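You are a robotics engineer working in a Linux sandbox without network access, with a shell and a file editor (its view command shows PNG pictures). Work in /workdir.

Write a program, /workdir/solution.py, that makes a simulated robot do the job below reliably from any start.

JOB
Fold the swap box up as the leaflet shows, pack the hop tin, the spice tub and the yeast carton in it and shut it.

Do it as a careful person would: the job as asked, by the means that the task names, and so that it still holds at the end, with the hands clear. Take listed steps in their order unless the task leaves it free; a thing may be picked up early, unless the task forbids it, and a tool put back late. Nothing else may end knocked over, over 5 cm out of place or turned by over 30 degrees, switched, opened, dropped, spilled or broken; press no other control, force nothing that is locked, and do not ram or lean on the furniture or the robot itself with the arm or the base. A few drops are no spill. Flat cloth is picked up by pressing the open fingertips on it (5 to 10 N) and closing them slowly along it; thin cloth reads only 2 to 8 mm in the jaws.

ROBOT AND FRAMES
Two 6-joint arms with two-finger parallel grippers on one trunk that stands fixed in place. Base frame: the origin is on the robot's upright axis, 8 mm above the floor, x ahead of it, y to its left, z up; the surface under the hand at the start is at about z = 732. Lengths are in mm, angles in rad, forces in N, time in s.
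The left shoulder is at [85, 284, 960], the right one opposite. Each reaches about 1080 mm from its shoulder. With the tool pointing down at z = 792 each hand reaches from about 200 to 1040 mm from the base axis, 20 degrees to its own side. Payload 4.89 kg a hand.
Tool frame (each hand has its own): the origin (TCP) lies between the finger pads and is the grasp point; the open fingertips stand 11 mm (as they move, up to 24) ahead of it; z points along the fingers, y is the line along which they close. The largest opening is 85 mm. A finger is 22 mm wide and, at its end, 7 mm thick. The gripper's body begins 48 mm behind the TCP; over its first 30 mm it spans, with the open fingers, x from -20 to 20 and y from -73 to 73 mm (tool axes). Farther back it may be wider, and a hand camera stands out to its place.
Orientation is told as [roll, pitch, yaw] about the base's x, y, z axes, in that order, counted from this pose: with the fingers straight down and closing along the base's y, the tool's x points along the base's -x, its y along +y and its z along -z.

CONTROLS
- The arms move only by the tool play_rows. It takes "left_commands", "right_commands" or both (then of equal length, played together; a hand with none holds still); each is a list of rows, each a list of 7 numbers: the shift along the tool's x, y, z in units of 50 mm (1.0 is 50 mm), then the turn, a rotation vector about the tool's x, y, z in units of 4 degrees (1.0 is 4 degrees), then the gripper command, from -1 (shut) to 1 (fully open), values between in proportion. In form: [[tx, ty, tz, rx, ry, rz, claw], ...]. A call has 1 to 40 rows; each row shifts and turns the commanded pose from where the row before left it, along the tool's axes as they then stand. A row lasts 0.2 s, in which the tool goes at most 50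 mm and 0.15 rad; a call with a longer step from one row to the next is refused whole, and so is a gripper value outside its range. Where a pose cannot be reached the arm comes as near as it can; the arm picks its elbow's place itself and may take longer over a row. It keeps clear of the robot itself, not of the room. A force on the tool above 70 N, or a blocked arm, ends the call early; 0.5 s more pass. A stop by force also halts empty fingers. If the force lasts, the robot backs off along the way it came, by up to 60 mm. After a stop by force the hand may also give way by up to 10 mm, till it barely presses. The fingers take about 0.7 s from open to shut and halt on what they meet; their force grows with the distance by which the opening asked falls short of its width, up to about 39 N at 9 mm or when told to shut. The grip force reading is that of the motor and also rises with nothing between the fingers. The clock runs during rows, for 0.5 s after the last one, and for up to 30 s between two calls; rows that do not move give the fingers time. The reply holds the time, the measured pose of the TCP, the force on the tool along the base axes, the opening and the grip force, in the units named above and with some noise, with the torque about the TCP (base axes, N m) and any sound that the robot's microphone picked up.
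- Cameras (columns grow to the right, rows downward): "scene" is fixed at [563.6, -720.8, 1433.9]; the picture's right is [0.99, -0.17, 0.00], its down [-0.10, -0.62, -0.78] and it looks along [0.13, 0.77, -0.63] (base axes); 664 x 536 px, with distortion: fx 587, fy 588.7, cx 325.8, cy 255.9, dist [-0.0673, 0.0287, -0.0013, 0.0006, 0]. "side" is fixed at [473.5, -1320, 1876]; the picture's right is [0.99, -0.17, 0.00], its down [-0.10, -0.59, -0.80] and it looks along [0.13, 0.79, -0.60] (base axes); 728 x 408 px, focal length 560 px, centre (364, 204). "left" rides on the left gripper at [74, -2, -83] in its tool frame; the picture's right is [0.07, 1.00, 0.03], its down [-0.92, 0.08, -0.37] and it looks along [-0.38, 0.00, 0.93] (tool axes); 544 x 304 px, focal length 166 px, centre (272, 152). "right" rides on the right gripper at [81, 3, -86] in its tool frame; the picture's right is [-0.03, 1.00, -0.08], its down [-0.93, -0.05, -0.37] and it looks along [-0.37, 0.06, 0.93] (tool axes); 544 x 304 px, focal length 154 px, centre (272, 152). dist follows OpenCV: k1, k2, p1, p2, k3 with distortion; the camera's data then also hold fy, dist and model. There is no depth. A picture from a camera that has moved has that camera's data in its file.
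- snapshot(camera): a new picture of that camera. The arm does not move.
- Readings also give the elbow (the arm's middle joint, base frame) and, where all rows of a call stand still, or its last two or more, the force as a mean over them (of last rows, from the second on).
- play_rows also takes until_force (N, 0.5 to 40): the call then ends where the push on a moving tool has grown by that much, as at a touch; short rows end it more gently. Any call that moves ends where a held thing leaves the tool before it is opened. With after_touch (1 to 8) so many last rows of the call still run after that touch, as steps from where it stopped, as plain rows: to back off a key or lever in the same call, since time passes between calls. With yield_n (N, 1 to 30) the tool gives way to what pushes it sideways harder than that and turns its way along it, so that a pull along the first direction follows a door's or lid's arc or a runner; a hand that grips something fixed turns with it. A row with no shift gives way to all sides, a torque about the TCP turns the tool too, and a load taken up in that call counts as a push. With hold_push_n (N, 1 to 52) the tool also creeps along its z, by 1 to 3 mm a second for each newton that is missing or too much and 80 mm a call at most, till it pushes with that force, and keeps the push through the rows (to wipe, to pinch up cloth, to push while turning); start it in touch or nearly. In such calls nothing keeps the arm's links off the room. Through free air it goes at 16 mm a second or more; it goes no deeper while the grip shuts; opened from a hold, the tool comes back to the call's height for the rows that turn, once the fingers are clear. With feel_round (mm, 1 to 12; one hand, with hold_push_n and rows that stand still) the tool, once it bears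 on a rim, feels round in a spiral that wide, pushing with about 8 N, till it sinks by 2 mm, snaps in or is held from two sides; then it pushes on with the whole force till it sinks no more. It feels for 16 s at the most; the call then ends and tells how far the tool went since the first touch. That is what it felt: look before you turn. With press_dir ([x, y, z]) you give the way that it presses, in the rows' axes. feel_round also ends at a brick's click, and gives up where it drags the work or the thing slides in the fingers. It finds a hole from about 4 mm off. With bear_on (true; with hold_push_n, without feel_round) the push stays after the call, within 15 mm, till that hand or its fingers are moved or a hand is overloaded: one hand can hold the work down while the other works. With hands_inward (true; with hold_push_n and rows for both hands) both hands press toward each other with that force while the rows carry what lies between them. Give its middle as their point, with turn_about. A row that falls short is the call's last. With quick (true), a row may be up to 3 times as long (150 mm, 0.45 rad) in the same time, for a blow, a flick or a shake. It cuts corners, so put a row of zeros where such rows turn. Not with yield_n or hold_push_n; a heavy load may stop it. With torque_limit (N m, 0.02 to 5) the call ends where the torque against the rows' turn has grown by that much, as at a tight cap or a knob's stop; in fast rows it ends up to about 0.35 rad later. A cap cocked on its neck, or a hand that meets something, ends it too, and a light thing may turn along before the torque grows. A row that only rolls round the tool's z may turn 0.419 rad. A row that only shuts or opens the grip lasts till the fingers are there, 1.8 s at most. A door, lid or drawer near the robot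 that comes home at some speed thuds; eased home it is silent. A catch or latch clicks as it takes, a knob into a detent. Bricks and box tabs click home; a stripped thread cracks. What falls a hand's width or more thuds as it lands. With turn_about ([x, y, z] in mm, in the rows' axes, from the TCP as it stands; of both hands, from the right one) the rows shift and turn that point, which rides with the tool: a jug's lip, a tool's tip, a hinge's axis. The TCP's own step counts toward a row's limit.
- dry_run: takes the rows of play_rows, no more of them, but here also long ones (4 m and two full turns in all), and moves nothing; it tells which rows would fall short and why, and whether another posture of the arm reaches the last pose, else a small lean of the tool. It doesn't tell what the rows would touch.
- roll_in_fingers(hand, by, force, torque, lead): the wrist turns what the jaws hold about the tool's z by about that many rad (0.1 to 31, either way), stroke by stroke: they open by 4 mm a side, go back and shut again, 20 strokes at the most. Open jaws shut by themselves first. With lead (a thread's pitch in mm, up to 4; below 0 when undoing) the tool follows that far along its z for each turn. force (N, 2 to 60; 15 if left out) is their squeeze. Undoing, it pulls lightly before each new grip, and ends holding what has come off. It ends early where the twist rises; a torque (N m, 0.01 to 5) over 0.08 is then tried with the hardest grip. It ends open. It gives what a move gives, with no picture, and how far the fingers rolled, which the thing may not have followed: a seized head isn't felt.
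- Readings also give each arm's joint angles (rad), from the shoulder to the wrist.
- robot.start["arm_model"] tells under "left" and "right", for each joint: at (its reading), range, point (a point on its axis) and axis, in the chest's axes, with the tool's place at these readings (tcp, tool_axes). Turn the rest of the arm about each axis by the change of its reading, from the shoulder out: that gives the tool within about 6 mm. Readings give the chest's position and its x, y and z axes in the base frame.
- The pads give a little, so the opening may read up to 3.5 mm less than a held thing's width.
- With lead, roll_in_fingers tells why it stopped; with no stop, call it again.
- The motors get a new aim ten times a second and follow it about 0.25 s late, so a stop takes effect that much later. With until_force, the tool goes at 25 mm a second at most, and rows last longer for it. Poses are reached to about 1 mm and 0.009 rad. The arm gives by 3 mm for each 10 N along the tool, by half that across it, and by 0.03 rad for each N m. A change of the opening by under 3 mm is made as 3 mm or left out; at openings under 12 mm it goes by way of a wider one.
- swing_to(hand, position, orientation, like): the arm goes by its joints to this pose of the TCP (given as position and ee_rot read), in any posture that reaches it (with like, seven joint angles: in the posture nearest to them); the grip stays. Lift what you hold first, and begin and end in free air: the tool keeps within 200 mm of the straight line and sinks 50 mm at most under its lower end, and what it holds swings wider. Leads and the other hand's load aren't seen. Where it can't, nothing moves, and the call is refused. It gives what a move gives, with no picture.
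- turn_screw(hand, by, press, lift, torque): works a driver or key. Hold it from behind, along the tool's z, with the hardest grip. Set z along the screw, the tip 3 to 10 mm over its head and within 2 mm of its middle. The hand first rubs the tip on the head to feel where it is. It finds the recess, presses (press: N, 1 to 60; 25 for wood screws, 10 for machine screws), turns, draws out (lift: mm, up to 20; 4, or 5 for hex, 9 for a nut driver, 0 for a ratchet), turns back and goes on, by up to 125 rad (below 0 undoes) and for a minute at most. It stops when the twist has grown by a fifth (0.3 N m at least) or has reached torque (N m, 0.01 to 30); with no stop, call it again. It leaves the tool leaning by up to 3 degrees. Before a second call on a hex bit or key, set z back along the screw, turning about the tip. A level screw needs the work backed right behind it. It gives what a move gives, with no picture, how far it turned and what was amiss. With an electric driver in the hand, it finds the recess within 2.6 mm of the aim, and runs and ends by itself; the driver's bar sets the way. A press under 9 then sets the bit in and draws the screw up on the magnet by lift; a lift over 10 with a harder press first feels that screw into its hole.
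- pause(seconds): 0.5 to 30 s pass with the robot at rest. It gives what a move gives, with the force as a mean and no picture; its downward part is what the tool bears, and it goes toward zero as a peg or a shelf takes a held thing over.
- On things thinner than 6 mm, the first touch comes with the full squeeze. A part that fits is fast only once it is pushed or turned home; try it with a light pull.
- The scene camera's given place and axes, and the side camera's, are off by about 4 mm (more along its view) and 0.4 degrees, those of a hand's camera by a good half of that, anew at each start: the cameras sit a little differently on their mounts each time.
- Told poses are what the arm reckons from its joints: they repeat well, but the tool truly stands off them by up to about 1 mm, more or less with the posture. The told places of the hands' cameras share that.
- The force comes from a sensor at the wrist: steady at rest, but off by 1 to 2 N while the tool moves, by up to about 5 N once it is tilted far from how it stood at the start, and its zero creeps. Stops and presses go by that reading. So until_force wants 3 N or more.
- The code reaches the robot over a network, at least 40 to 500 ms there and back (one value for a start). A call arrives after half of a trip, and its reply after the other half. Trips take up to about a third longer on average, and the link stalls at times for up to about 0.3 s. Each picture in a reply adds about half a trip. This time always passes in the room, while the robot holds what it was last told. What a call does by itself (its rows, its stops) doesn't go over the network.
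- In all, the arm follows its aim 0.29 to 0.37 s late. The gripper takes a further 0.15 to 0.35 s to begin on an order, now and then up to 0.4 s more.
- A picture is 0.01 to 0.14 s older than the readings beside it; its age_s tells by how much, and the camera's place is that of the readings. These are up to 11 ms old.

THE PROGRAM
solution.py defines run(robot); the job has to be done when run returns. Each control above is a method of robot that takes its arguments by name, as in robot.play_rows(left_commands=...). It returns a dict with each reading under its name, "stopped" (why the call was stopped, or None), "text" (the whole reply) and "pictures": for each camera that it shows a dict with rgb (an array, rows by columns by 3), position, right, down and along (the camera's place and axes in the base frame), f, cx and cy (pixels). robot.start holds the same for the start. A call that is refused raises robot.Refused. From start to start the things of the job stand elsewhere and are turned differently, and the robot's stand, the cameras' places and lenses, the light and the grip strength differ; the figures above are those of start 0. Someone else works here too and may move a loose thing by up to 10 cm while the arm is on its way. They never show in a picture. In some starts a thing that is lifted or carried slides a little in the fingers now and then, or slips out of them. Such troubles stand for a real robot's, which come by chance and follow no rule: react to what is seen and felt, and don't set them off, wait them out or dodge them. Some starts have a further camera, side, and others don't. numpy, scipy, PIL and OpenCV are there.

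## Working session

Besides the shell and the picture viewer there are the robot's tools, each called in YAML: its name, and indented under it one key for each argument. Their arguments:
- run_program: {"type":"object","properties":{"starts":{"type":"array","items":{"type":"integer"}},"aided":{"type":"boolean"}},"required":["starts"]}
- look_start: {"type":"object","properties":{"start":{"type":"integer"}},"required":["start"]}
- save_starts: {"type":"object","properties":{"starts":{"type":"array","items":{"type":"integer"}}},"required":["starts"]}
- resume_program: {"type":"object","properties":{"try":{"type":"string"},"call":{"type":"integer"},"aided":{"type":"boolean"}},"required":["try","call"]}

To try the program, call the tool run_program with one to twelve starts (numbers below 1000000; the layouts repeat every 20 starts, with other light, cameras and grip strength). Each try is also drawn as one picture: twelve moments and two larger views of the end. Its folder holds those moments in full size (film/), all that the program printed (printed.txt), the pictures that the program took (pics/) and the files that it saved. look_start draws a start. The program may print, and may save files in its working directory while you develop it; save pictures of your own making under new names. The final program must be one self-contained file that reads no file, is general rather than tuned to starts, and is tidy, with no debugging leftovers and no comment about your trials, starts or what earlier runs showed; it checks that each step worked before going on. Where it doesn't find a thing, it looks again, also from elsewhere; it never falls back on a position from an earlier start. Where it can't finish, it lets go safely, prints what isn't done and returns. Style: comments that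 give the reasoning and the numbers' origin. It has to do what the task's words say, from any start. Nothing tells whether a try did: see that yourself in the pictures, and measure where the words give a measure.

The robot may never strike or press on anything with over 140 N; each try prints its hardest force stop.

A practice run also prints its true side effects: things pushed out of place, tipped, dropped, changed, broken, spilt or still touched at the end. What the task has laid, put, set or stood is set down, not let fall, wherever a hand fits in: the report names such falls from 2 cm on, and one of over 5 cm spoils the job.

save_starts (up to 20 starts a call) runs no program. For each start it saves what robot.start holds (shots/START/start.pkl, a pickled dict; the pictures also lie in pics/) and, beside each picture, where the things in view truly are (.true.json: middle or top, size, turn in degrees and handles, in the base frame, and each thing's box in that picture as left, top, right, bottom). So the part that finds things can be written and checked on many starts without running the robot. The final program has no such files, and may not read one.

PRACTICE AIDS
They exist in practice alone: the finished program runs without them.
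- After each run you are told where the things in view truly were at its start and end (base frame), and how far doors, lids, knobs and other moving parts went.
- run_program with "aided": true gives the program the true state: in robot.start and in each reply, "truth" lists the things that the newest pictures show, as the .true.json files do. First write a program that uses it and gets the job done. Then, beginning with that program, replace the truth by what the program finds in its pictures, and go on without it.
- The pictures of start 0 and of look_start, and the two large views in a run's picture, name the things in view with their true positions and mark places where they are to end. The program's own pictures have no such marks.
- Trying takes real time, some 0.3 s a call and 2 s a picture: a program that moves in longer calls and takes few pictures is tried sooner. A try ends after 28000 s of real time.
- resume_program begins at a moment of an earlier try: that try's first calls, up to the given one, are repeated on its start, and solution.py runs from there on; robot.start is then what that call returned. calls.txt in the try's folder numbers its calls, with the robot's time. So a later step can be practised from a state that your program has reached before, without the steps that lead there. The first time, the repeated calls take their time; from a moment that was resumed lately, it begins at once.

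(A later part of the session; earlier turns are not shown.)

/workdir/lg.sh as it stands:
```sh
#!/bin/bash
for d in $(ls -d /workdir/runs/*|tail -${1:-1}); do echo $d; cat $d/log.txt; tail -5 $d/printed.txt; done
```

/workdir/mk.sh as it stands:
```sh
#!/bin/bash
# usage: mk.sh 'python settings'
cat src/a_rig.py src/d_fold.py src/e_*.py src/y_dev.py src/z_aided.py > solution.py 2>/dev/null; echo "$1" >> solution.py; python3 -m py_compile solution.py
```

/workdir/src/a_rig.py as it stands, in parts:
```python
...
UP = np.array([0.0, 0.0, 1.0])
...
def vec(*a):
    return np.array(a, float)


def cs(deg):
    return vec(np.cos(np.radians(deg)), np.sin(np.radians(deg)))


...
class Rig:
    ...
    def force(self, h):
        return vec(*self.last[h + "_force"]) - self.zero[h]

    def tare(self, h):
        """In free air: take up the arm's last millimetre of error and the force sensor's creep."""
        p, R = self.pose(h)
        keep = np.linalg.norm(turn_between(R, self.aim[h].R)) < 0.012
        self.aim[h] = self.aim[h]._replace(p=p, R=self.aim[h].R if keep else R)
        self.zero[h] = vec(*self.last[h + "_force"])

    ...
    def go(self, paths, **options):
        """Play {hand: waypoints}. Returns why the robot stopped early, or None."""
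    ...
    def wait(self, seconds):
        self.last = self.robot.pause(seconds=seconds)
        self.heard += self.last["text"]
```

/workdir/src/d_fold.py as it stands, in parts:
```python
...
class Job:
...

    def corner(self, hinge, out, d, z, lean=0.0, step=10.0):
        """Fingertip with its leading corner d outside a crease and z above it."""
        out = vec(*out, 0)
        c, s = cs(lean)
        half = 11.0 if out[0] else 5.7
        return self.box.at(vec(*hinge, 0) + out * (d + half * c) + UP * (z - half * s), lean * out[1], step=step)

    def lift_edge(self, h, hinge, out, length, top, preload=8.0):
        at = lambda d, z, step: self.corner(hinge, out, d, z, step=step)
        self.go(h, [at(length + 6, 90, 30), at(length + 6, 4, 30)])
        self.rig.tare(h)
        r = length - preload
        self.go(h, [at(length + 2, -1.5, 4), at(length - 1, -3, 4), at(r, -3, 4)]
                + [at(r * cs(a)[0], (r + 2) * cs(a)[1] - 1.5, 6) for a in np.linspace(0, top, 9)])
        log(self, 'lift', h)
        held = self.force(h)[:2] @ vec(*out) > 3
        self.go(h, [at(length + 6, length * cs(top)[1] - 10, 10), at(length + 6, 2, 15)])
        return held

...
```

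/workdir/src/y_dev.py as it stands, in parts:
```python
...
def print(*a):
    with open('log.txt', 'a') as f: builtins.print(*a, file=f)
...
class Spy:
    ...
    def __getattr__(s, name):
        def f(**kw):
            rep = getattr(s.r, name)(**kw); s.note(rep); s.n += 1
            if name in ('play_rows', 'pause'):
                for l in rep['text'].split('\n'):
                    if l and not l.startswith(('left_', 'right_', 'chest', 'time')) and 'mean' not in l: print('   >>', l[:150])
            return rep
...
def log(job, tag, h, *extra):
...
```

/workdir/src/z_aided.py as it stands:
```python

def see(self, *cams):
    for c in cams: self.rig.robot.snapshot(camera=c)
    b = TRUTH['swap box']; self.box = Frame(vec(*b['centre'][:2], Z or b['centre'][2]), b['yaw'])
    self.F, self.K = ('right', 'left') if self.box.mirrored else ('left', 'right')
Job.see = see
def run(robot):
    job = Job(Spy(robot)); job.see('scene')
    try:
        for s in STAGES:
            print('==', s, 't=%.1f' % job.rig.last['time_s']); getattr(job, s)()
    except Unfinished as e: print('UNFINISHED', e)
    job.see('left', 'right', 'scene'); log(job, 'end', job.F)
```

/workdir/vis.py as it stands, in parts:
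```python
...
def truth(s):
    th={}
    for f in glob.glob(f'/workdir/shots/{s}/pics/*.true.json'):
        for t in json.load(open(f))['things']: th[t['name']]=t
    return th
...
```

```bash
cd /workdir; cat runs/027_start23/calls.txt | tail -30; cat vis.py mont.py
```

```text
32 79.4 s play_rows
33 85.9 s play_rows
34 90.6 s pause
35 93.1 s play_rows
36 95.2 s play_rows
37 97.9 s play_rows
38 99.8 s play_rows
39 101.6 s play_rows
40 101.7 s snapshot
41 108.0 s play_rows
42 112.7 s pause
43 115.2 s play_rows
44 121.7 s play_rows
45 126.3 s pause
46 128.8 s play_rows
47 133.4 s play_rows
48 138.5 s play_rows
49 140.6 s play_rows
50 142.5 s play_rows
51 144.0 s play_rows
52 145.5 s play_rows
53 146.6 s play_rows
54 147.6 s play_rows
55 147.7 s snapshot
56 149.5 s play_rows
57 153.8 s play_rows
58 155.5 s play_rows
59 155.7 s snapshot
60 155.8 s snapshot
61 156.0 s snapshot
import json,numpy as np,cv2
from PIL import Image
def load(f):
    d=json.load(open(f[:-4]+'.json')); d={k:(np.array(v,float) if isinstance(v,list) else v) for k,v in d.items()}
    d['rgb']=np.array(Image.open(f).convert('RGB')); return d
def project(p,P):
    q=(np.asarray(P,float)-p['position'])@np.array([p['right'],p['down'],p['along']]).T
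    x,y=q[...,0]/q[...,2],q[...,1]/q[...,2]
    if 'dist' in p:
        k1,k2,p1,p2,k3=p['dist']; r=x*x+y*y; s=1+k1*r+k2*r*r+k3*r**3
        x,y=x*s+2*p1*x*y+p2*(r+2*x*x),y*s+p1*(r+2*y*y)+2*p2*x*y
    uv=np.stack([p['f']*x+p['cx'],p.get('fy',p['f'])*y+p['cy']],-1)
    uv[q[...,2]<1]=-1e4
    return uv
import glob,pickle
def truth(s):
    th={}
    for f in glob.glob(f'/workdir/shots/{s}/pics/*.true.json'):
        for t in json.load(open(f))['things']: th[t['name']]=t
    return th
def start(s): return pickle.load(open(f'/workdir/shots/{s}/start.pkl','rb'))
import sys
from PIL import Image
# usage: mont.py out cols scale file[:x0,y0,x1,y1] ...
out,cols,sc=sys.argv[1],int(sys.argv[2]),float(sys.argv[3])
ims=[]
for a in sys.argv[4:]:
    f,_,c=a.partition(':'); im=Image.open(f).convert('RGB')
    if c: im=im.crop(tuple(map(int,c.split(','))))
    ims.append(im.resize((int(im.width*sc),int(im.height*sc)),Image.LANCZOS))
w=max(i.width for i in ims);h=max(i.height for i in ims)
W=Image.new('RGB',(w*cols,h*((len(ims)+cols-1)//cols)))
for k,i in enumerate(ims): W.paste(i,((k%cols)*w,(k//cols)*h))
W.save(out)
```

```bash
cd /workdir && cat runs/027_start23/log.txt | grep -v "joints allow"; ls runs/027_start23 runs/027_start23/pics; cat dev/e13.py
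```

```text
== sides t=0.0
12s press [-0.3 15.3  3.7] F [-9.3 -1.7 49.3] -
18s lift [138.9  16.6  32.1] F [21.9 -0.2 10.8] rs=39
25s bend [ 64.5 -20.7  23.9] F [13.4 -2.4 17.3] rbe=-23 rfe=-23 rs=146
32s dwell [ 62.1 -20.7  19.9] F [ 6.6 -0.1  7.6] rbe=-52 rfe=-52 rs=153
35s off [126.4 -20.2  90. ] F [0.9 1.  0.6] rbe=-26 rfe=-26 rs=89
40s press [ 0.3 15.5  3.7] F [ 6.9  1.  50.1] -
46s lift [-137.5   17.5   33.9] F [-14.4   2.6   5.4] ls=41
54s bend [-65.1 -19.3  25.2] F [-8.5 -0.7 14.1] lbe=-18 lfe=-18 ls=144
60s dwell [-63.2 -19.3  22.3] F [-5.4 -0.4  9.6] lbe=-35 lfe=-35 ls=148
63s off [-126.9  -20.    90.5] F [-0.5  1.  -1.5] lbe=-16 lfe=-16 ls=87
== ears t=63.1
66s press [-1.  15.6  3.6] F [-0.6 -0.2 19.2] -
77s ear [-52.  -48.7  18.6] F [-0.1 -0.7 -0.9] lfe=147 ls=84
79s off [ -60.8 -114.6   89.7] F [-0.8  0.5 -1.4] lfe=85
91s ear [ 52.4 -49.   18.2] F [-0.7  0.1 -0.2] rfe=146 rs=86
93s off [  61.3 -114.8   89.8] F [-0.5  0.2 -0.8] rfe=84
113s ear [-52.3  49.6  17.8] F [ 0.4 -1.3  0.1] lbe=146
115s off [-61.3 114.6  90.5] F [ 0.1 -0.8 -0.4] lbe=84
126s ear [52.3 49.9 17.6] F [0.  0.1 0.2] rbe=147
129s off [ 61.2 114.8  90.2] F [-0.3 -1.4 -0.6] rbe=85
138s nudged [-59.5 110.4  90. ] F [ 0.2 -1.4  0.3] ls=88 rs=90
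== front_up t=142.5
148s press [-0.6 54.7  3.5] F [-1.1  5.4 42.6] -
154s lift [  -0.7 -180.5   28.9] F [ 0.4 -0.4 -0.1]
UNFINISHED front lift
156s end [  -0.6 -202.1    2.2] F [-0.4  0.3  0. ]
runs/027_start23:
calls.txt
film
film.png
log.txt
pics
printed.txt
solution.py

runs/027_start23/pics:
000_left.json
000_left.png
000_right.json
000_right.png
000_scene.json
000_scene.png
000_side.json
000_side.png
001_scene.json
001_scene.png
011_left.json
011_left.png
025_left.json
025_left.png
039_left.json
039_left.png
055_right.json
055_right.png
076_left.json
076_left.png
081_left.json
081_left.png
082_right.json
082_right.png
083_scene.json
083_scene.png
def run(robot):
    j = Job2(robot, z=750.5) if 'left_position' in robot.start else None
    g = j.g; F, K = j.F, j.K
    j.snap(F); j.frame()
    N = ('fw', 'wt', 'iw', 'lfe', 'rfe', 'ls', 'rs')
    def sh(t): j.snap(F); j.sh(t, F, *N)
    R = j.tool(0); z0 = -1.7; L = 110
    P = lambda d, z: j.at((0, -81.5 - d - 5.7, z), R)
    A = lambda a, pre=3.5: P(53 + (57 - pre) * cs(a)[0], z0 + (57 - pre) * cs(a)[1])
    j.path(F, [P(L + 5, z0), A(0)] + [A(a, 3.5 + a / 30) for a in np.linspace(0, 32, 14)], step=2.5); sh('lift')
    j.path(F, [P(L + 5, 15), P(L + 5, z0)], step=5); sh('off')
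    def Q(y, z, lean, w, off=None):
        R = j.tool(0, (0, -lean)); c, n = cs(lean); off = w / 2 + 5.7 if off is None else off
        return j.at((0, y - off * c, z - off * n), R, w)
    C = lambda a: P((100 - a / 25) * cs(a)[0], (100 - a / 25) * cs(a)[1])
    j.path(F, [P(108, z0), P(105, 12), P(97, 28)] + [C(a) for a in range(22, 50, 4)], step=4); sh('arc')
    j.path(F, [C(a) for a in range(50, 100, 4)], step=7); sh('arc')
    j.path(F, [C(a) for a in range(90, 30, -10)] + [P(120, 50), Q(-200, 20, 30, 0)], step=20); sh('off')
    j.path(F, [Q(-150, 30, 30, 0), Q(-110, 42, 30, 0)], step=6); sh('push')
    if g.truth['swap box front wall']['now'] < 10: return
    j.path(F, [Q(-83, 42, 30, 0)], step=6); sh('up')
    g.note(robot.pause(seconds=10))
    j.path(F, [Q(-83, 82, 30, 0)], step=10)
    j.path(F, [Q(-83, 82, 30, w) for w in (15, 30, 45, 45)] + [Q(-70, 82, 25, 45), Q(-55, 76, 20, 45)], step=6); sh('over')
    j.path(F, [Q(-43, 66, 20, 45), Q(-39, 55, 15, 45)], step=4); sh('flat')
    j.path(F, [Q(-35, 42, 5, 45), Q(-33, 27, 0, 45)], step=4); sh('down')
    j.path(F, [Q(-83.5 + w, 25, 0, w, w / 2) for w in np.arange(42, 20, -3.1)]); sh('in')
    j.path(F, [Q(-83.5 + w, 23, 0, w, w / 2) for w in (17, 13.5, 10, 10)] + [Q(-78, 23, 0, 5, 0)] * 3); sh('shut'); print(g.last[F + '_opening'], g.last[F + '_grip_force'])
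    j.path(F, [Q(-78, 23, 0, 40, 0)] * 3 + [Q(-78, 110, 0, 40, 0)]); sh('end'); j.snap(K, 'scene')
```

View /workdir/start0/pics/000_scene.png

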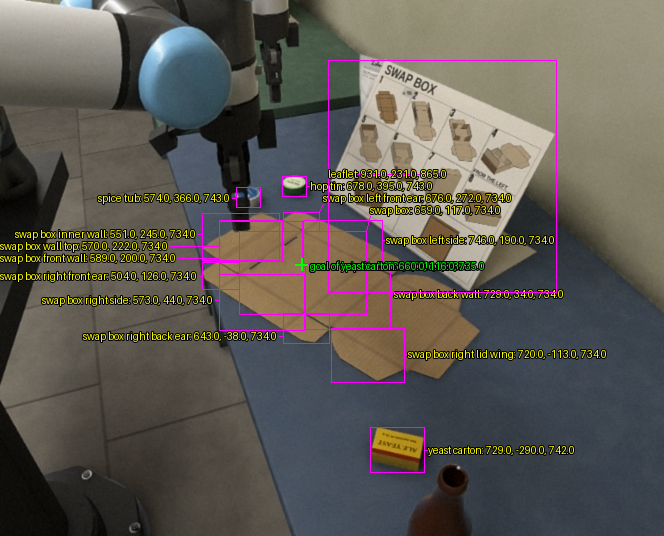

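```bash
cd /workdir && ls pics dev | head -80; python3 - <<'E'
import vis,json
t=vis.truth(0)
for k,v in t.items(): print(k, {a:b for a,b in v.items() if a not in('name','box')})
E
```

```text
dev:
e1.py
e10.py
e11.py
e12.py
e13.py
e14.py
e15.py
e16.py
e17.py
e2.py
e3.py
e4.py
e5.py
e6.py
e7.py
e8.py
e9.py
lib0.py
lib1.py
lib2.py

pics:
leaf17.png
leaf19.png
m.png
scenes0.png
scenes1.png
swap box {'centre': [659.0, 117.0, 734.0], 'size': [173.0, 163.0, 3.0], 'yaw': -140.0, 'tilt': 0, 'foot_top_z': [732.0, 735.0]}
hop tin {'centre': [678.0, 395.0, 743.0], 'size': [54.0, 54.0, 21.0], 'yaw': 141.0, 'tilt': 0, 'foot_top_z': [732.0, 753.0]}
swap box inside {'top': [660.0, 116.0, 735.0], 'size': [146.0, 126.0], 'yaw': -140.0}
spice tub {'centre': [574.0, 366.0, 743.0], 'size': [52.0, 52.0, 22.0], 'yaw': 111.0, 'tilt': 0, 'foot_top_z': [732.0, 754.0]}
yeast carton {'centre': [729.0, -290.0, 742.0], 'size': [64.0, 41.0, 20.0], 'yaw': 155.0, 'tilt': 0, 'foot_top_z': [732.0, 753.0]}
swap box left front ear {'centre': [676.0, 272.0, 734.0], 'handles': [[653.0, 283.0, 734.0]], 'moves': 'turns', 'axis': [0.76, 0.65, 0.0], 'pivot': [696.0, 250.0, 734.0], 'now': -0.0, 'shut_open': [90.0, 0.0]}
swap box right back ear {'centre': [643.0, -38.0, 734.0], 'handles': [[660.0, -53.0, 734.0]], 'moves': 'turns', 'axis': [-0.76, -0.65, 0.0], 'pivot': [623.0, -16.0, 734.0], 'now': 0.0, 'shut_open': [90.0, 0.0]}
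swap box inner wall {'centre': [551.0, 245.0, 734.0], 'handles': [[539.0, 259.0, 734.0]], 'moves': 'turns', 'axis': [0.76, 0.65, 0.0], 'pivot': [568.0, 225.0, 734.0], 'now': -0.0, 'shut_open': [90.0, 0.0]}
swap box right side {'centre': [573.0, 44.0, 734.0], 'moves': 'turns', 'axis': [-0.65, 0.76, 0.0], 'pivot': [593.0, 61.0, 734.0], 'now': -0.0, 'shut_open': [90.0, 0.0]}
swap box wall top {'centre': [570.0, 222.0, 734.0], 'moves': 'turns', 'axis': [0.76, 0.65, 0.0], 'pivot': [572.0, 220.0, 734.0], 'now': -0.0, 'shut_open': [90.0, 0.0]}
swap box front wall {'centre': [589.0, 200.0, 734.0], 'moves': 'turns', 'axis': [0.76, 0.65, 0.0], 'pivot': [607.0, 179.0, 734.0], 'now': -0.0, 'shut_open': [90.0, 0.0]}
swap box right lid wing {'centre': [720.0, -113.0, 734.0], 'handles': [[715.0, -133.0, 734.0]], 'moves': 'turns', 'axis': [-0.65, 0.76, 0.0], 'pivot': [733.0, -97.0, 734.0], 'now': 0.0, 'shut_open': [90.0, 0.0]}
swap box left side {'centre': [746.0, 190.0, 734.0], 'moves': 'turns', 'axis': [0.65, -0.76, 0.0], 'pivot': [725.0, 173.0, 734.0], 'now': -0.0, 'shut_open': [90.0, 0.0]}
swap box right front ear {'centre': [504.0, 126.0, 734.0], 'handles': [[492.0, 146.0, 734.0]], 'moves': 'turns', 'axis': [0.76, 0.65, 0.0], 'pivot': [522.0, 103.0, 734.0], 'now': -0.0, 'shut_open': [90.0, 0.0]}
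swap box back wall {'centre': [729.0, 34.0, 734.0], 'moves': 'turns', 'axis': [-0.76, -0.65, 0.0], 'pivot': [712.0, 55.0, 734.0], 'now': -0.0, 'shut_open': [90.0, 0.0]}
leaflet {'centre': [931.0, 231.0, 865.0], 'size': [420.0, 193.0, 265.0], 'yaw': -63.0, 'tilt': 0, 'foot_top_z': [732.0, 998.0]}
```

View /workdir/pics/leaf17.png

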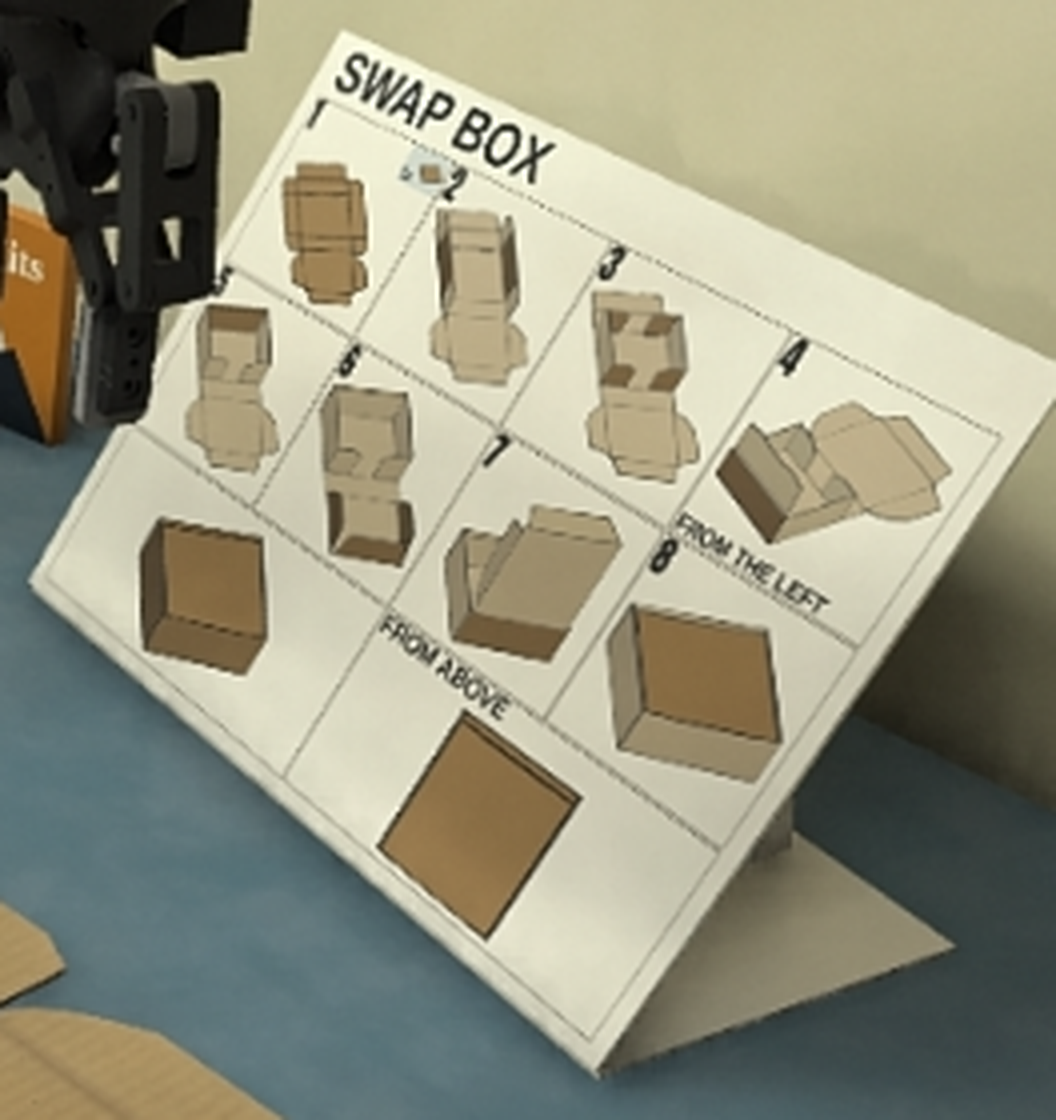

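```bash
cd /workdir && python3 - <<'E'
import re
s=open('src/y_dev.py').read()
s=s.replace("and 'mean' not in l:","and 'mean' not in l and 'joints allow' not in l:")
open('src/y_dev.py','w').write(s)
E
cat > src/e_1.py <<'E'

def ftest(self):
    F, K = self.F, self.K
    at = lambda d, z, step: self.corner((0, -134.5), (0, -1), d, z, step=step)
    L = 56.5
    self.go(F, [at(L + 6, 90, 30), at(L + 6, 4, 30)]); self.rig.tare(F)
    for pre in (6, 4):
        r = L - pre
        self.go(F, [at(L + 2, -1.5, 4), at(L - 1, -3, 4), at(r, -3, 4)]); log(self, 'in', F)
        for a in (4, 8, 12, 16, 20):
            self.go(F, [at(r * cs(a)[0], (r + 2) * cs(a)[1] - 1.5, 6)]); log(self, 'a%d' % a, F)
        self.go(F, [at(L + 6, 10, 10), at(L + 6, 4, 15)]); log(self, 'off', F)
Job.ftest = ftest
E
./mk.sh "Z=750.8; STAGES='ftest'.split()"
```

```text
(no output)
```

resume_program:
  try: "027_start23"
  call: 55
  aided: true

```text
start 23: the program ran to its end; ended at 166 s after 19 calls; force stops 0; side effects: hb swap box is still touched; picture: runs/028_start23/film.png
truly, at the start (base frame, mm): swap box middle [568.0, 27.0, 751.0], turned -160.0 degrees; hop tin middle [487.0, 363.0, 760.0], turned 44.0 degrees; swap box inside top [568.0, 25.0, 753.0], turned -160.0 degrees; spice tub middle [503.0, -379.0, 760.0], turned 165.0 degrees; yeast carton middle [632.0, 408.0, 760.0], turned -14.0 degrees; swap box right back ear middle [499.0, -113.0, 751.0], turned to 0.0 degrees (shut 90.0, open 0.0); swap box right lid wing middle [546.0, -210.0, 751.0], turned to 0.0 degrees (shut 90.0, open 0.0); swap box back wall middle [605.0, -75.0, 751.0], turned to -0.0 degrees (shut 90.0, open 0.0); swap box lid middle [641.0, -171.0, 751.0], turned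 to 0.0 degrees (shut 90.0, open 0.0); swap box right side middle [462.0, -12.0, 751.0], turned to -0.0 degrees (shut 90.0, open 0.0); swap box inner wall middle [510.0, 184.0, 751.0], turned to -0.0 degrees (shut 90.0, open 0.0); swap box wall top middle [520.0, 157.0, 751.0], turned to -0.0 degrees (shut 90.0, open 0.0); swap box lid flap middle [675.0, -263.0, 751.0], turned to 0.0 degrees (shut 90.0, open 0.0); swap box left back ear middle [711.0, -35.0, 751.0], turned to 0.0 degrees (shut 90.0, open 0.0); swap box left lid wing middle [738.0, -139.0, 751.0], turned to 0.0 degrees (shut 90.0, open 0.0); marmalade jar middle [679.0, 524.0, 804.0], turned -156.0 degrees
truly, at the end (base frame, mm): swap box middle [568.0, 26.0, 751.0], turned -160.0 degrees; hop tin middle [487.0, 363.0, 760.0], turned 44.0 degrees; swap box inside top [569.0, 24.0, 753.0], turned -160.0 degrees; spice tub middle [503.0, -379.0, 760.0], turned 165.0 degrees; yeast carton middle [632.0, 408.0, 760.0], turned -14.0 degrees; swap box back wall middle [605.0, -76.0, 751.0], turned to 0.0 degrees (shut 90.0, open 0.0); swap box inner wall middle [510.0, 183.0, 752.0], turned to 0.7 degrees (shut 90.0, open 0.0); swap box right back ear middle [542.0, -69.0, 778.0], turned to 85.1 degrees (shut 90.0, open 0.0); swap box left back ear middle [651.0, -30.0, 779.0], turned to 84.4 degrees (shut 90.0, open 0.0); swap box wall top middle [520.0, 156.0, 751.0], turned to 0.6 degrees (shut 90.0, open 0.0); swap box front wall middle [531.0, 128.0, 751.0], turned to 0.1 degrees (shut 90.0, open 0.0); swap box right side middle [487.0, -4.0, 778.0], turned to 90.1 degrees (shut 90.0, open 0.0); swap box left side middle [650.0, 56.0, 778.0], turned to 87.5 degrees (shut 90.0, open 0.0); swap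 box left front ear middle [595.0, 122.0, 779.0], turned to 85.2 degrees (shut 90.0, open 0.0); swap box right front ear middle [486.0, 82.0, 778.0], turned to 84.5 degrees (shut 90.0, open 0.0); swap box lid middle [641.0, -172.0, 751.0], turned to -0.0 degrees (shut 90.0, open 0.0)
truly, parts that move: swap box right back ear turns from 90 (shut) to 0 (open) degrees: 0 at the start, -51.7 to 147.1 on the way, 85.1 at the end; swap box right lid wing turns from 90 (shut) to 0 (open) degrees: 0 at the start, 0 to 0 on the way, 0 at the end; swap box back wall turns from 90 (shut) to 0 (open) degrees: -0 at the start, -0 to -0 on the way, 0 at the end; swap box lid turns from 90 (shut) to 0 (open) degrees: 0 at the start, 0 to 0 on the way, -0 at the end; swap box right side turns from 90 (shut) to 0 (open) degrees: -0 at the start, -0 to 152.8 on the way, 90.1 at the end; swap box inner wall turns from 90 (shut) to 0 (open) degrees: -0 at the start, -0 to 10.3 on the way, 0.7 at the end; swap box wall top turns from 90 (shut) to 0 (open) degrees: -0 at the start, -0 to 10 on the way, 0.6 at the end; swap box lid flap turns from 90 (shut) to 0 (open) degrees: 0 at the start, 0 to 0 on the way, 0 at the end
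```

```bash
cd /workdir && ./lg.sh
```

```text
/workdir/runs/028_start23
== ftest t=147.7
152s in [  -0.2 -196.3   -1.4] F [  2.4 -18.    7.6] lbe=84 lfe=85 ls=88 rbe=85 rfe=84 rs=90
153s a4 [  -0.3 -196.2    1. ] F [  1.  -17.5   0.1] iw=2
154s a8 [  -0.3 -195.6    5.3] F [  0.5 -16.8   0.5] iw=4 wt=4
155s a12 [  -0.3 -194.9    9.1] F [ -1.6 -16.3   0.9] iw=6 wt=6
156s a16 [  -0.2 -193.8   13.3] F [  0.6 -14.9   1.7] iw=8 wt=8
157s a20 [  -0.3 -192.5   17.1] F [  0.4 -14.1   1.8] iw=10 wt=10
158s off [  -0.3 -201.9    4.3] F [0.  0.3 0.8] iw=1 wt=1
160s in [   0.4 -196.8   -1.5] F [  0.2 -13.5   4.2]
161s a4 [   0.4 -196.6    2.4] F [ -0.3 -13.3   0. ]
162s a8 [   0.3 -196.     6.1] F [  0.6 -11.3  -0.6] iw=4 wt=4
162s a12 [   0.5 -195.5    9.6] F [ -0.4 -11.6   0.6] iw=5 wt=6
163s a16 [   0.5 -194.5   13.3] F [  1.  -12.2   0.6] iw=7 wt=8
164s a20 [   0.3 -193.3   17.6] F [  0.4 -12.1   1.3] fw=2 iw=9 wt=9
166s off [  -0.  -202.2    4.6] F [0.1 0.7 0.7] fw=0 iw=1 wt=1
166s end [  -0.4 -203.2    4.6] F [0.1 0.7 0.7]
```

```bash
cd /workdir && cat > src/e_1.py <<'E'

def front2(self):
    F, K = self.F, self.K
    at = lambda d, z, step: self.corner((0, -134.5), (0, -1), d, z, step=step)
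    L = 56.5
    self.go(F, [at(L + 6, 90, 30), at(L + 6, 4, 30)]); self.rig.tare(F)
    for pre in (6, 5, 7):
        r = L - pre
        self.go(F, [at(L + 2, -1.5, 4), at(L - 1, -3, 4), at(r, -3, 4)]); log(self, 'in', F)
        self.go(F, [at(r * cs(a)[0], (r + 2) * cs(a)[1] - 2, 3) for a in np.linspace(0, 36, 13)]); log(self, 'lift', F)
        held = self.force(F)[1] < -3
        self.go(F, [at(L + 6, 20, 10), at(L + 6, 4, 15)]); log(self, 'off', F)
        if held: break
    at = lambda d, z, lean=0, step=6: self.corner((0, -81.5), (0, -1), d, z, lean, step)
    arc = lambda a, step: at(*((100 - a / 25) * cs(a)), step=step)
    self.go(F, [at(115, -2), at(108, -2), at(105, 12), at(97, 28)] + [arc(a, 7) for a in range(22, 100, 4)])
    log(self, 'arc', F)
    self.go(F, [arc(a, 20) for a in range(90, 30, -10)] + [at(120, 50, 0, 20), at(120, 20, 30, 20), at(68, 30, 30, 10), at(28, 42, 30), at(2, 42, 30)])
    self.rig.wait(6)
    log(self, 'up', F)
Job.front2 = front2
E
./mk.sh "Z=750.8; STAGES='front2 roll_over'.split()"
```

```text
(no output)
```

resume_program:
  try: "027_start23"
  call: 55
  aided: true

```text
start 23: the program ran to its end; ended at 194 s after 18 calls; force stops 0; side effects: hb swap box is still touched; picture: runs/029_start23/film.png
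truly, at the start (base frame, mm): swap box middle [568.0, 27.0, 751.0], turned -160.0 degrees; hop tin middle [487.0, 363.0, 760.0], turned 44.0 degrees; swap box inside top [568.0, 25.0, 753.0], turned -160.0 degrees; spice tub middle [503.0, -379.0, 760.0], turned 165.0 degrees; yeast carton middle [632.0, 408.0, 760.0], turned -14.0 degrees; swap box right back ear middle [499.0, -113.0, 751.0], turned to 0.0 degrees (shut 90.0, open 0.0); swap box right lid wing middle [546.0, -210.0, 751.0], turned to 0.0 degrees (shut 90.0, open 0.0); swap box back wall middle [605.0, -75.0, 751.0], turned to -0.0 degrees (shut 90.0, open 0.0); swap box lid middle [641.0, -171.0, 751.0], turned to 0.0 degrees (shut 90.0, open 0.0); swap box right side middle [462.0, -12.0, 751.0], turned to -0.0 degrees (shut 90.0, open 0.0); swap box inner wall middle [510.0, 184.0, 751.0], turned to -0.0 degrees (shut 90.0, open 0.0); swap box wall top middle [520.0, 157.0, 751.0], turned to -0.0 degrees (shut 90.0, open 0.0); swap box lid flap middle [675.0, -263.0, 751.0], turned to 0.0 degrees (shut 90.0, open 0.0); swap box left back ear middle [711.0, -35.0, 751.0], turned to 0.0 degrees (shut 90.0, open 0.0); swap box left lid wing middle [738.0, -139.0, 751.0], turned to 0.0 degrees (shut 90.0, open 0.0); marmalade jar middle [679.0, 524.0, 804.0], turned -156.0 degrees
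truly, at the end (base frame, mm): swap box middle [567.0, 27.0, 751.0], turned -160.0 degrees; hop tin middle [487.0, 363.0, 760.0], turned 44.0 degrees; swap box inside top [568.0, 26.0, 753.0], turned -160.0 degrees; spice tub middle [503.0, -379.0, 760.0], turned 165.0 degrees; yeast carton middle [632.0, 408.0, 760.0], turned -14.0 degrees; swap box back wall middle [605.0, -74.0, 751.0], turned to 0.0 degrees (shut 90.0, open 0.0); swap box right back ear middle [542.0, -68.0, 778.0], turned to 85.1 degrees (shut 90.0, open 0.0); swap box left back ear middle [650.0, -28.0, 779.0], turned to 84.4 degrees (shut 90.0, open 0.0); swap box right side middle [486.0, -3.0, 778.0], turned to 90.0 degrees (shut 90.0, open 0.0); swap box left front ear middle [594.0, 123.0, 779.0], turned to 85.2 degrees (shut 90.0, open 0.0); swap box left side middle [650.0, 58.0, 778.0], turned to 87.5 degrees (shut 90.0, open 0.0); swap box right front ear middle [486.0, 84.0, 778.0], turned to 84.5 degrees (shut 90.0, open 0.0); swap box front wall middle [530.0, 129.0, 751.0], turned to 0.1 degrees (shut 90.0, open 0.0); swap box wall top middle [520.0, 157.0, 751.0], turned to -0.9 degrees (shut 90.0, open 0.0); swap box lid middle [640.0, -171.0, 751.0], turned to -0.0 degrees (shut 90.0, open 0.0); swap box inner wall middle [510.0, 184.0, 757.0], turned to 13.5 degrees (shut 90.0, open 0.0)
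truly, parts that move: swap box right back ear turns from 90 (shut) to 0 (open) degrees: 0 at the start, 0 to 85.1 on the way, 85.1 at the end; swap box right lid wing turns from 90 (shut) to 0 (open) degrees: 0 at the start, 0 to 0 on the way, 0 at the end; swap box back wall turns from 90 (shut) to 0 (open) degrees: -0 at the start, -0 to -0 on the way, 0 at the end; swap box lid turns from 90 (shut) to 0 (open) degrees: 0 at the start, 0 to 0 on the way, -0 at the end; swap box right side turns from 90 (shut) to 0 (open) degrees: -0 at the start, -0 to 90.1 on the way, 90 at the end; swap box inner wall turns from 90 (shut) to 0 (open) degrees: -0 at the start, -0 to 22.5 on the way, 13.5 at the end; swap box wall top turns from 90 (shut) to 0 (open) degrees: -0 at the start, -0.9 to 14.5 on the way, -0.9 at the end; swap box lid flap turns from 90 (shut) to 0 (open) degrees: 0 at the start, 0 to 0 on the way, 0 at the end
```

```bash
cd /workdir && ./lg.sh; tail -22 runs/029*/calls.txt
```

```text
/workdir/runs/029_start23
== front2 t=147.7
152s in [  -0.4 -196.6   -1.5] F [  2.  -18.2   7.1] lbe=84 lfe=85 ls=88 rbe=85 rfe=84 rs=90
156s lift [  -0.3 -185.8   30.5] F [  2.1 -13.9   5.6] iw=22 wt=14
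157s off [   0.3 -202.7    4. ] F [-0.3  0.3  0.2] iw=7 wt=0
164s arc [  0.  -74.1  95.1] F [ 0.1  0.2 -0.3] iw=14
178s up [ -0.1 -88.9  38.8] F [-1.   0.9 -0.6]
== roll_over t=178.0
183s over [ -0.4 -84.9  65.2] F [-1.2  0.1 -0.6] w40.0/0
185s flat [  0.2 -73.5  50.6] F [-0.9  0.1 -0.7] w40.0/0
186s down [ -0.2 -70.8  33.8] F [-0.6  0.  -0.6] w30.0/0
188s in [ -0.2 -76.8  23.4] F [-0.1  0.  -0.2] w14.0/0
190s shut [  0.5 -78.   22.7] F [ 0.4  0.1 -0.9] w4.1/0
193s open [ -0.5 -78.6  99.7] F [-0.1  0.  -0.6] w30.0/0
193s end [ -1.4 -78.3  99.7] F [-0.1  0.  -0.6] w30.0/0
52 145.5 s play_rows
53 146.6 s play_rows
54 147.6 s play_rows
55 147.7 s snapshot
56 147.9 s snapshot
57 150.5 s play_rows
58 152.2 s play_rows
59 155.6 s play_rows
60 157.3 s play_rows
61 164.2 s play_rows
62 171.3 s play_rows
63 178.0 s pause
64 182.8 s play_rows
65 184.7 s play_rows
66 186.5 s play_rows
67 188.2 s play_rows
68 189.7 s play_rows
69 191.6 s play_rows
70 192.9 s play_rows
71 193.1 s snapshot
72 193.2 s snapshot
73 193.4 s snapshot
```

```bash
cd /workdir && cat runs/022*/log.txt | cut -c1-200; cat runs/021*/log.txt | cut -c1-200 | head -40; cat runs/020*/log.txt | cut -c1-160 | head -70
```

```text
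lift [  -0.2 -189.5   26.2] F [ -0.8 -13.5   3.8] o [ 0.9  1.7 35.2] box [-0.6  1.3  0.5] -159.0 0 fw=-0 iw=16 lfe=70 ls=70 rfe=78 rs=78 wt=15
off [  -0.1 -202.1   -0.9] F [0.4 0.  1.1] o [ 0.5  1.8 34.9] box [-0.6  1.3  0.5] -159.0 0 fw=-0 iw=3 lfe=70 ls=70 rfe=78 rs=78 wt=0
arc [  -0.  -156.6   69.5] F [-0.4 -3.2 -0.1] o [ 0.3  2.9 34.6] box [-0.6  1.3  0.5] -159.0 0 fw=22 iw=18 lfe=70 ls=70 rfe=78 rs=78 wt=31
arc [ -0.  -73.9  95.4] F [ 0.5 -1.5  3.5] o [ 0.2  2.7 34.7] box [-0.6  1.3  0.5] -159.0 0 fw=75 iw=17 lfe=83 ls=66 rfe=85 rs=77 wt=32
off [  -0.3 -204.8   16.5] F [ 0.4 -0.6  0.4] o [ 0.7  3.2 35. ] box [-0.6  1.3  0.5] -159.0 0 fw=27 iw=6 lfe=70 ls=66 rfe=78 rs=77 wt=15
push [  -0.4 -114.7   38.6] F [-0.7 -2.5  0. ] o [ 0.2  2.8 34.9] box [-0.6  1.3  0.5] -159.0 0 fw=61 iw=8 lfe=75 ls=65 rfe=81 rs=77 wt=19
up [ -0.2 -88.3  39.1] F [ 0.8 -4.   2.1] o [-0.2  2.8 34.5] box [-0.6  1.3  0.5] -159.0 0 fw=90 iw=7 lfe=94 ls=65 rfe=91 rs=77 wt=15
over [ -0.4 -82.   67.2] F [ 0.6 -3.1  3. ] o [-0.4  2.8 34.3] box [-0.6  1.3  0.5] -159.0 0 fw=94 iw=12 lfe=106 ls=66 rfe=109 rs=77 wt=26
flat [ -0.5 -63.8  54.6] F [ 2.   1.5 15.3] o [-1.1  2.8 34.2] box [-0.6  1.3  0.5] -159.0 0 fw=98 iw=18 lfe=129 ls=74 rfe=133 rs=75 wt=50
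down [ -1.1 -61.1  33.2] F [ 0.5 -6.8 15.1] o [-0.7  2.8 34.3] box [-0.6  1.3  0.5] -159.0 0 fw=95 iw=18 lfe=122 ls=77 rfe=119 rs=78 wt=54
in [ -1.1 -70.   32.2] F [-0.4  4.1  9.7] o [-0.9  2.5 34.4] box [-0.6  1.3  0.5] -159.0 0 fw=83 iw=25 lfe=110 ls=77 rfe=106 rs=78 wt=61
shut [ -1.4 -76.3  31.4] F [-0.3  0.  12.8] o [-0.9  2.6 34.2] box [-0.6  1.3  0.5] -159.0 0 fw=77 iw=39 lfe=103 ls=78 rfe=98 rs=79 wt=55
48.0 13.7
  stopped: stopped in row 6 (left hand): the held thing left the tool; the commanded pose is now the 
end [ -0.6 -77.1  99.8] F [ 0.6 -0.2 -0.3] o [-1.1  1.3  3.9] box [-0.6  1.3  0.5] -159.0 0 fw=55 iw=20 lfe=75 ls=72 rfe=80 rs=79 wt=32
lift [  -0.2 -189.5   26.2] F [ -0.8 -13.5   3.8] o [ 0.9  1.7 35.2] box [-0.6  1.3  0.5] -159.0 0 fw=-0 iw=16 lfe=70 ls=70 rfe=78 rs=78 wt=15
off [   0.2 -202.5   -0.9] F [-0.1 -0.3  3.2] o [ 0.5  1.8 34.7] box [-0.6  1.3  0.5] -159.0 0 fw=0 iw=3 lfe=70 ls=70 rfe=78 rs=78 wt=0
push [  -0.5 -135.2   42.9] F [ 1.6 -3.4  3.4] o [ 0.1  2.7 34.5] box [-0.6  1.3  0.5] -159.0 0 fw=-0 iw=79 lfe=70 ls=70 rfe=78 rs=78 wt=24
cam 0 3 -1.7
  z-1.0 a-0.0/0.0/-0.0 r1.2 t-1.0 N11.5 T-4.1 o0.0
  z4.9 a0.7/2.6/2.5 r0.8 t-1.3 N10.6 T1.0 o0.0
  z13.3 a2.2/5.5/5.3 r0.3 t-0.9 N9.6 T1.8 o0.0
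  z16.6 a2.7/6.9/6.6 r-0.1 t-0.9 N10.3 T2.1 o0.0
  z20.4 a3.8/7.9/7.6 r-0.2 t-0.9 N9.2 T2.4 o0.0
  z24.0 a5.7/8.0/7.6 r-0.4 t-0.8 N7.9 T2.5 o0.0
  z27.9 a6.6/9.3/8.7 r-0.5 t-0.6 N7.3 T2.3 o0.0
  z31.1 a8.1/9.5/8.8 r-0.4 t-0.4 N6.8 T2.5 o0.0
  z34.6 a8.7/11.0/10.3 r-0.6 t-0.3 N7.5 T2.8 o0.0
  z37.7 a10.1/11.5/10.7 r-0.7 t-0.3 N6.7 T2.8 o0.0
  z41.0 a10.9/12.7/11.9 r-0.9 t-0.1 N6.8 T3.5 o0.0
  z44.2 a12.3/13.3/12.4 r-0.9 t-0.1 N6.3 T3.4 o0.0
  z48.0 a13.8/14.1/13.0 r-0.8 t0.2 N5.6 T3.8 o0.0
  z50.9 a14.8/14.4/13.3 r-0.5 t1.1 N4.7 T2.9 o0.0
  z54.0 a0.7/-0.0/0.2 r-20.0 t52.8 N0.4 T-0.2 o0.0
cam -90 3.5 -1.7
  z-1.0 a0.7/-0.0/0.2 r-0.1 t-2.5 N9.2 T-3.1 o0.0
  z5.1 a2.7/1.4/1.1 r-0.2 t-2.4 N9.7 T1.1 o0.0
  z12.7 a4.2/4.1/3.6 r-0.5 t-2.4 N9.5 T1.6 o0.0
  z16.1 a4.4/5.7/5.2 r-0.5 t-2.2 N9.1 T1.6 o0.0
  z19.8 a4.7/7.2/6.8 r-0.6 t-1.8 N10.4 T2.4 o0.0
  z23.4 a5.4/8.7/8.2 r-0.5 t-2.1 N9.8 T2.3 o0.0
  z27.3 a6.8/9.5/8.9 r-0.7 t-1.9 N9.0 T3.1 o0.0
  z30.9 a8.0/10.4/9.7 r-0.8 t-1.9 N7.8 T3.1 o0.0
  z34.2 a8.3/12.0/11.2 r-0.8 t-1.6 N8.0 T3.4 o0.0
  z37.5 a9.8/12.4/11.6 r-0.7 t-1.6 N7.9 T3.1 o0.0
  z40.7 a11.2/13.1/12.1 r-0.9 t-1.7 N7.2 T3.5 o0.0
  z44.4 a12.7/13.7/12.8 r-0.8 t-1.5 N6.5 T3.2 o0.0
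  z47.9 a13.2/15.8/14.0 r-0.7 t-1.2 N6.3 T3.7 o0.0
  z50.5 a14.2/17.0/14.0 r-0.7 t-1.1 N4.9 T3.7 o0.0
  z53.6 a15.8/18.1/14.0 r-0.7 t-1.4 N4.6 T3.3 o0.0
  z56.0 a16.7/19.3/14.0 r-0.7 t-1.2 N3.8 T3.2 o0.0
  z59.4 a18.4/20.8/14.0 r-1.0 t-1.1 N3.8 T3.3 o0.0
  z61.8 a19.5/22.0/14.0 r-0.9 t-1.0 N3.5 T2.9 o0.0
```

```bash
cd /workdir
python3 - <<'E'
s=open('src/d_fold.py').read()
old=s[s.index("    def corner(self"):s.index("    def lift_edge")]
new='''    def corner(self, hinge, out, d, z, lean=0.0, step=10.0):
        """Fingertip with its leading corner d outside a crease and z above it."""
        out = vec(*out, 0)
        c, s = cs(lean)
        return self.box.at(vec(*hinge, 0) + out * (d + 11 * c) + UP * (z - 11 * s), lean * out[1], step=step, roll=90 * out[1])

'''
s=s.replace(old,new)
open('src/d_fold.py','w').write(s)
E
cat > src/e_1.py <<'E'

def front2(self):
    F, K = self.F, self.K
    at = lambda d, z, step: self.corner((0, -134.5), (0, -1), d, z, step=step)
    L = 56.5
    self.go(F, [at(L + 6, 90, 30), at(L + 6, 4, 30)]); self.rig.tare(F); self.see(F)
    for pre in (5, 4, 6):
        r = L - pre
        self.go(F, [at(L + 2, -1.5, 4), at(L - 1, -3, 4), at(r, -3, 4)]); log(self, 'in', F)
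        self.go(F, [at(r * cs(a)[0], (r + 3) * cs(a)[1] - 2, 3) for a in np.linspace(0, 28, 10)]); log(self, 'lift', F)
        held = self.force(F)[1] < -3
        self.go(F, [at(L + 6, 14, 10), at(L + 6, 2, 15)]); log(self, 'off', F)
        if held: break
    at = lambda d, z, lean=0, step=6: self.corner((0, -81.5), (0, -1), d, z, lean, step)
    arc = lambda a, step: at(*((100 - a / 25) * cs(a)), step=step)
    self.go(F, [at(112, -1.5), at(105.5, -1.5), at(103.5, 12, 0, 4), at(97, 27, 0, 4)]); log(self, 'p2', F)
    self.go(F, [arc(a, 7) for a in range(22, 50, 4)]); log(self, 'arc', F)
    self.go(F, [arc(a, 7) for a in range(50, 100, 4)]); log(self, 'arc', F)
    self.go(F, [arc(a, 20) for a in range(90, 30, -10)] + [at(120, 50, 0, 20), at(120, 24, 35, 20)]); log(self, 'off', F)
    self.go(F, [at(60, 28, 35, 10)]); log(self, 'push', F)
    self.go(F, [at(28, 38, 25), at(2, 42, 12)])
    self.rig.wait(4)
    log(self, 'up', F)
    self.go(F, [at(28, 38, 25, 15), at(90, 38, 25, 20)]); log(self, 'rest', F)
Job.front2 = front2
E
./mk.sh "Z=750.8; STAGES='front2'.split()"
```

```text
(no output)
```

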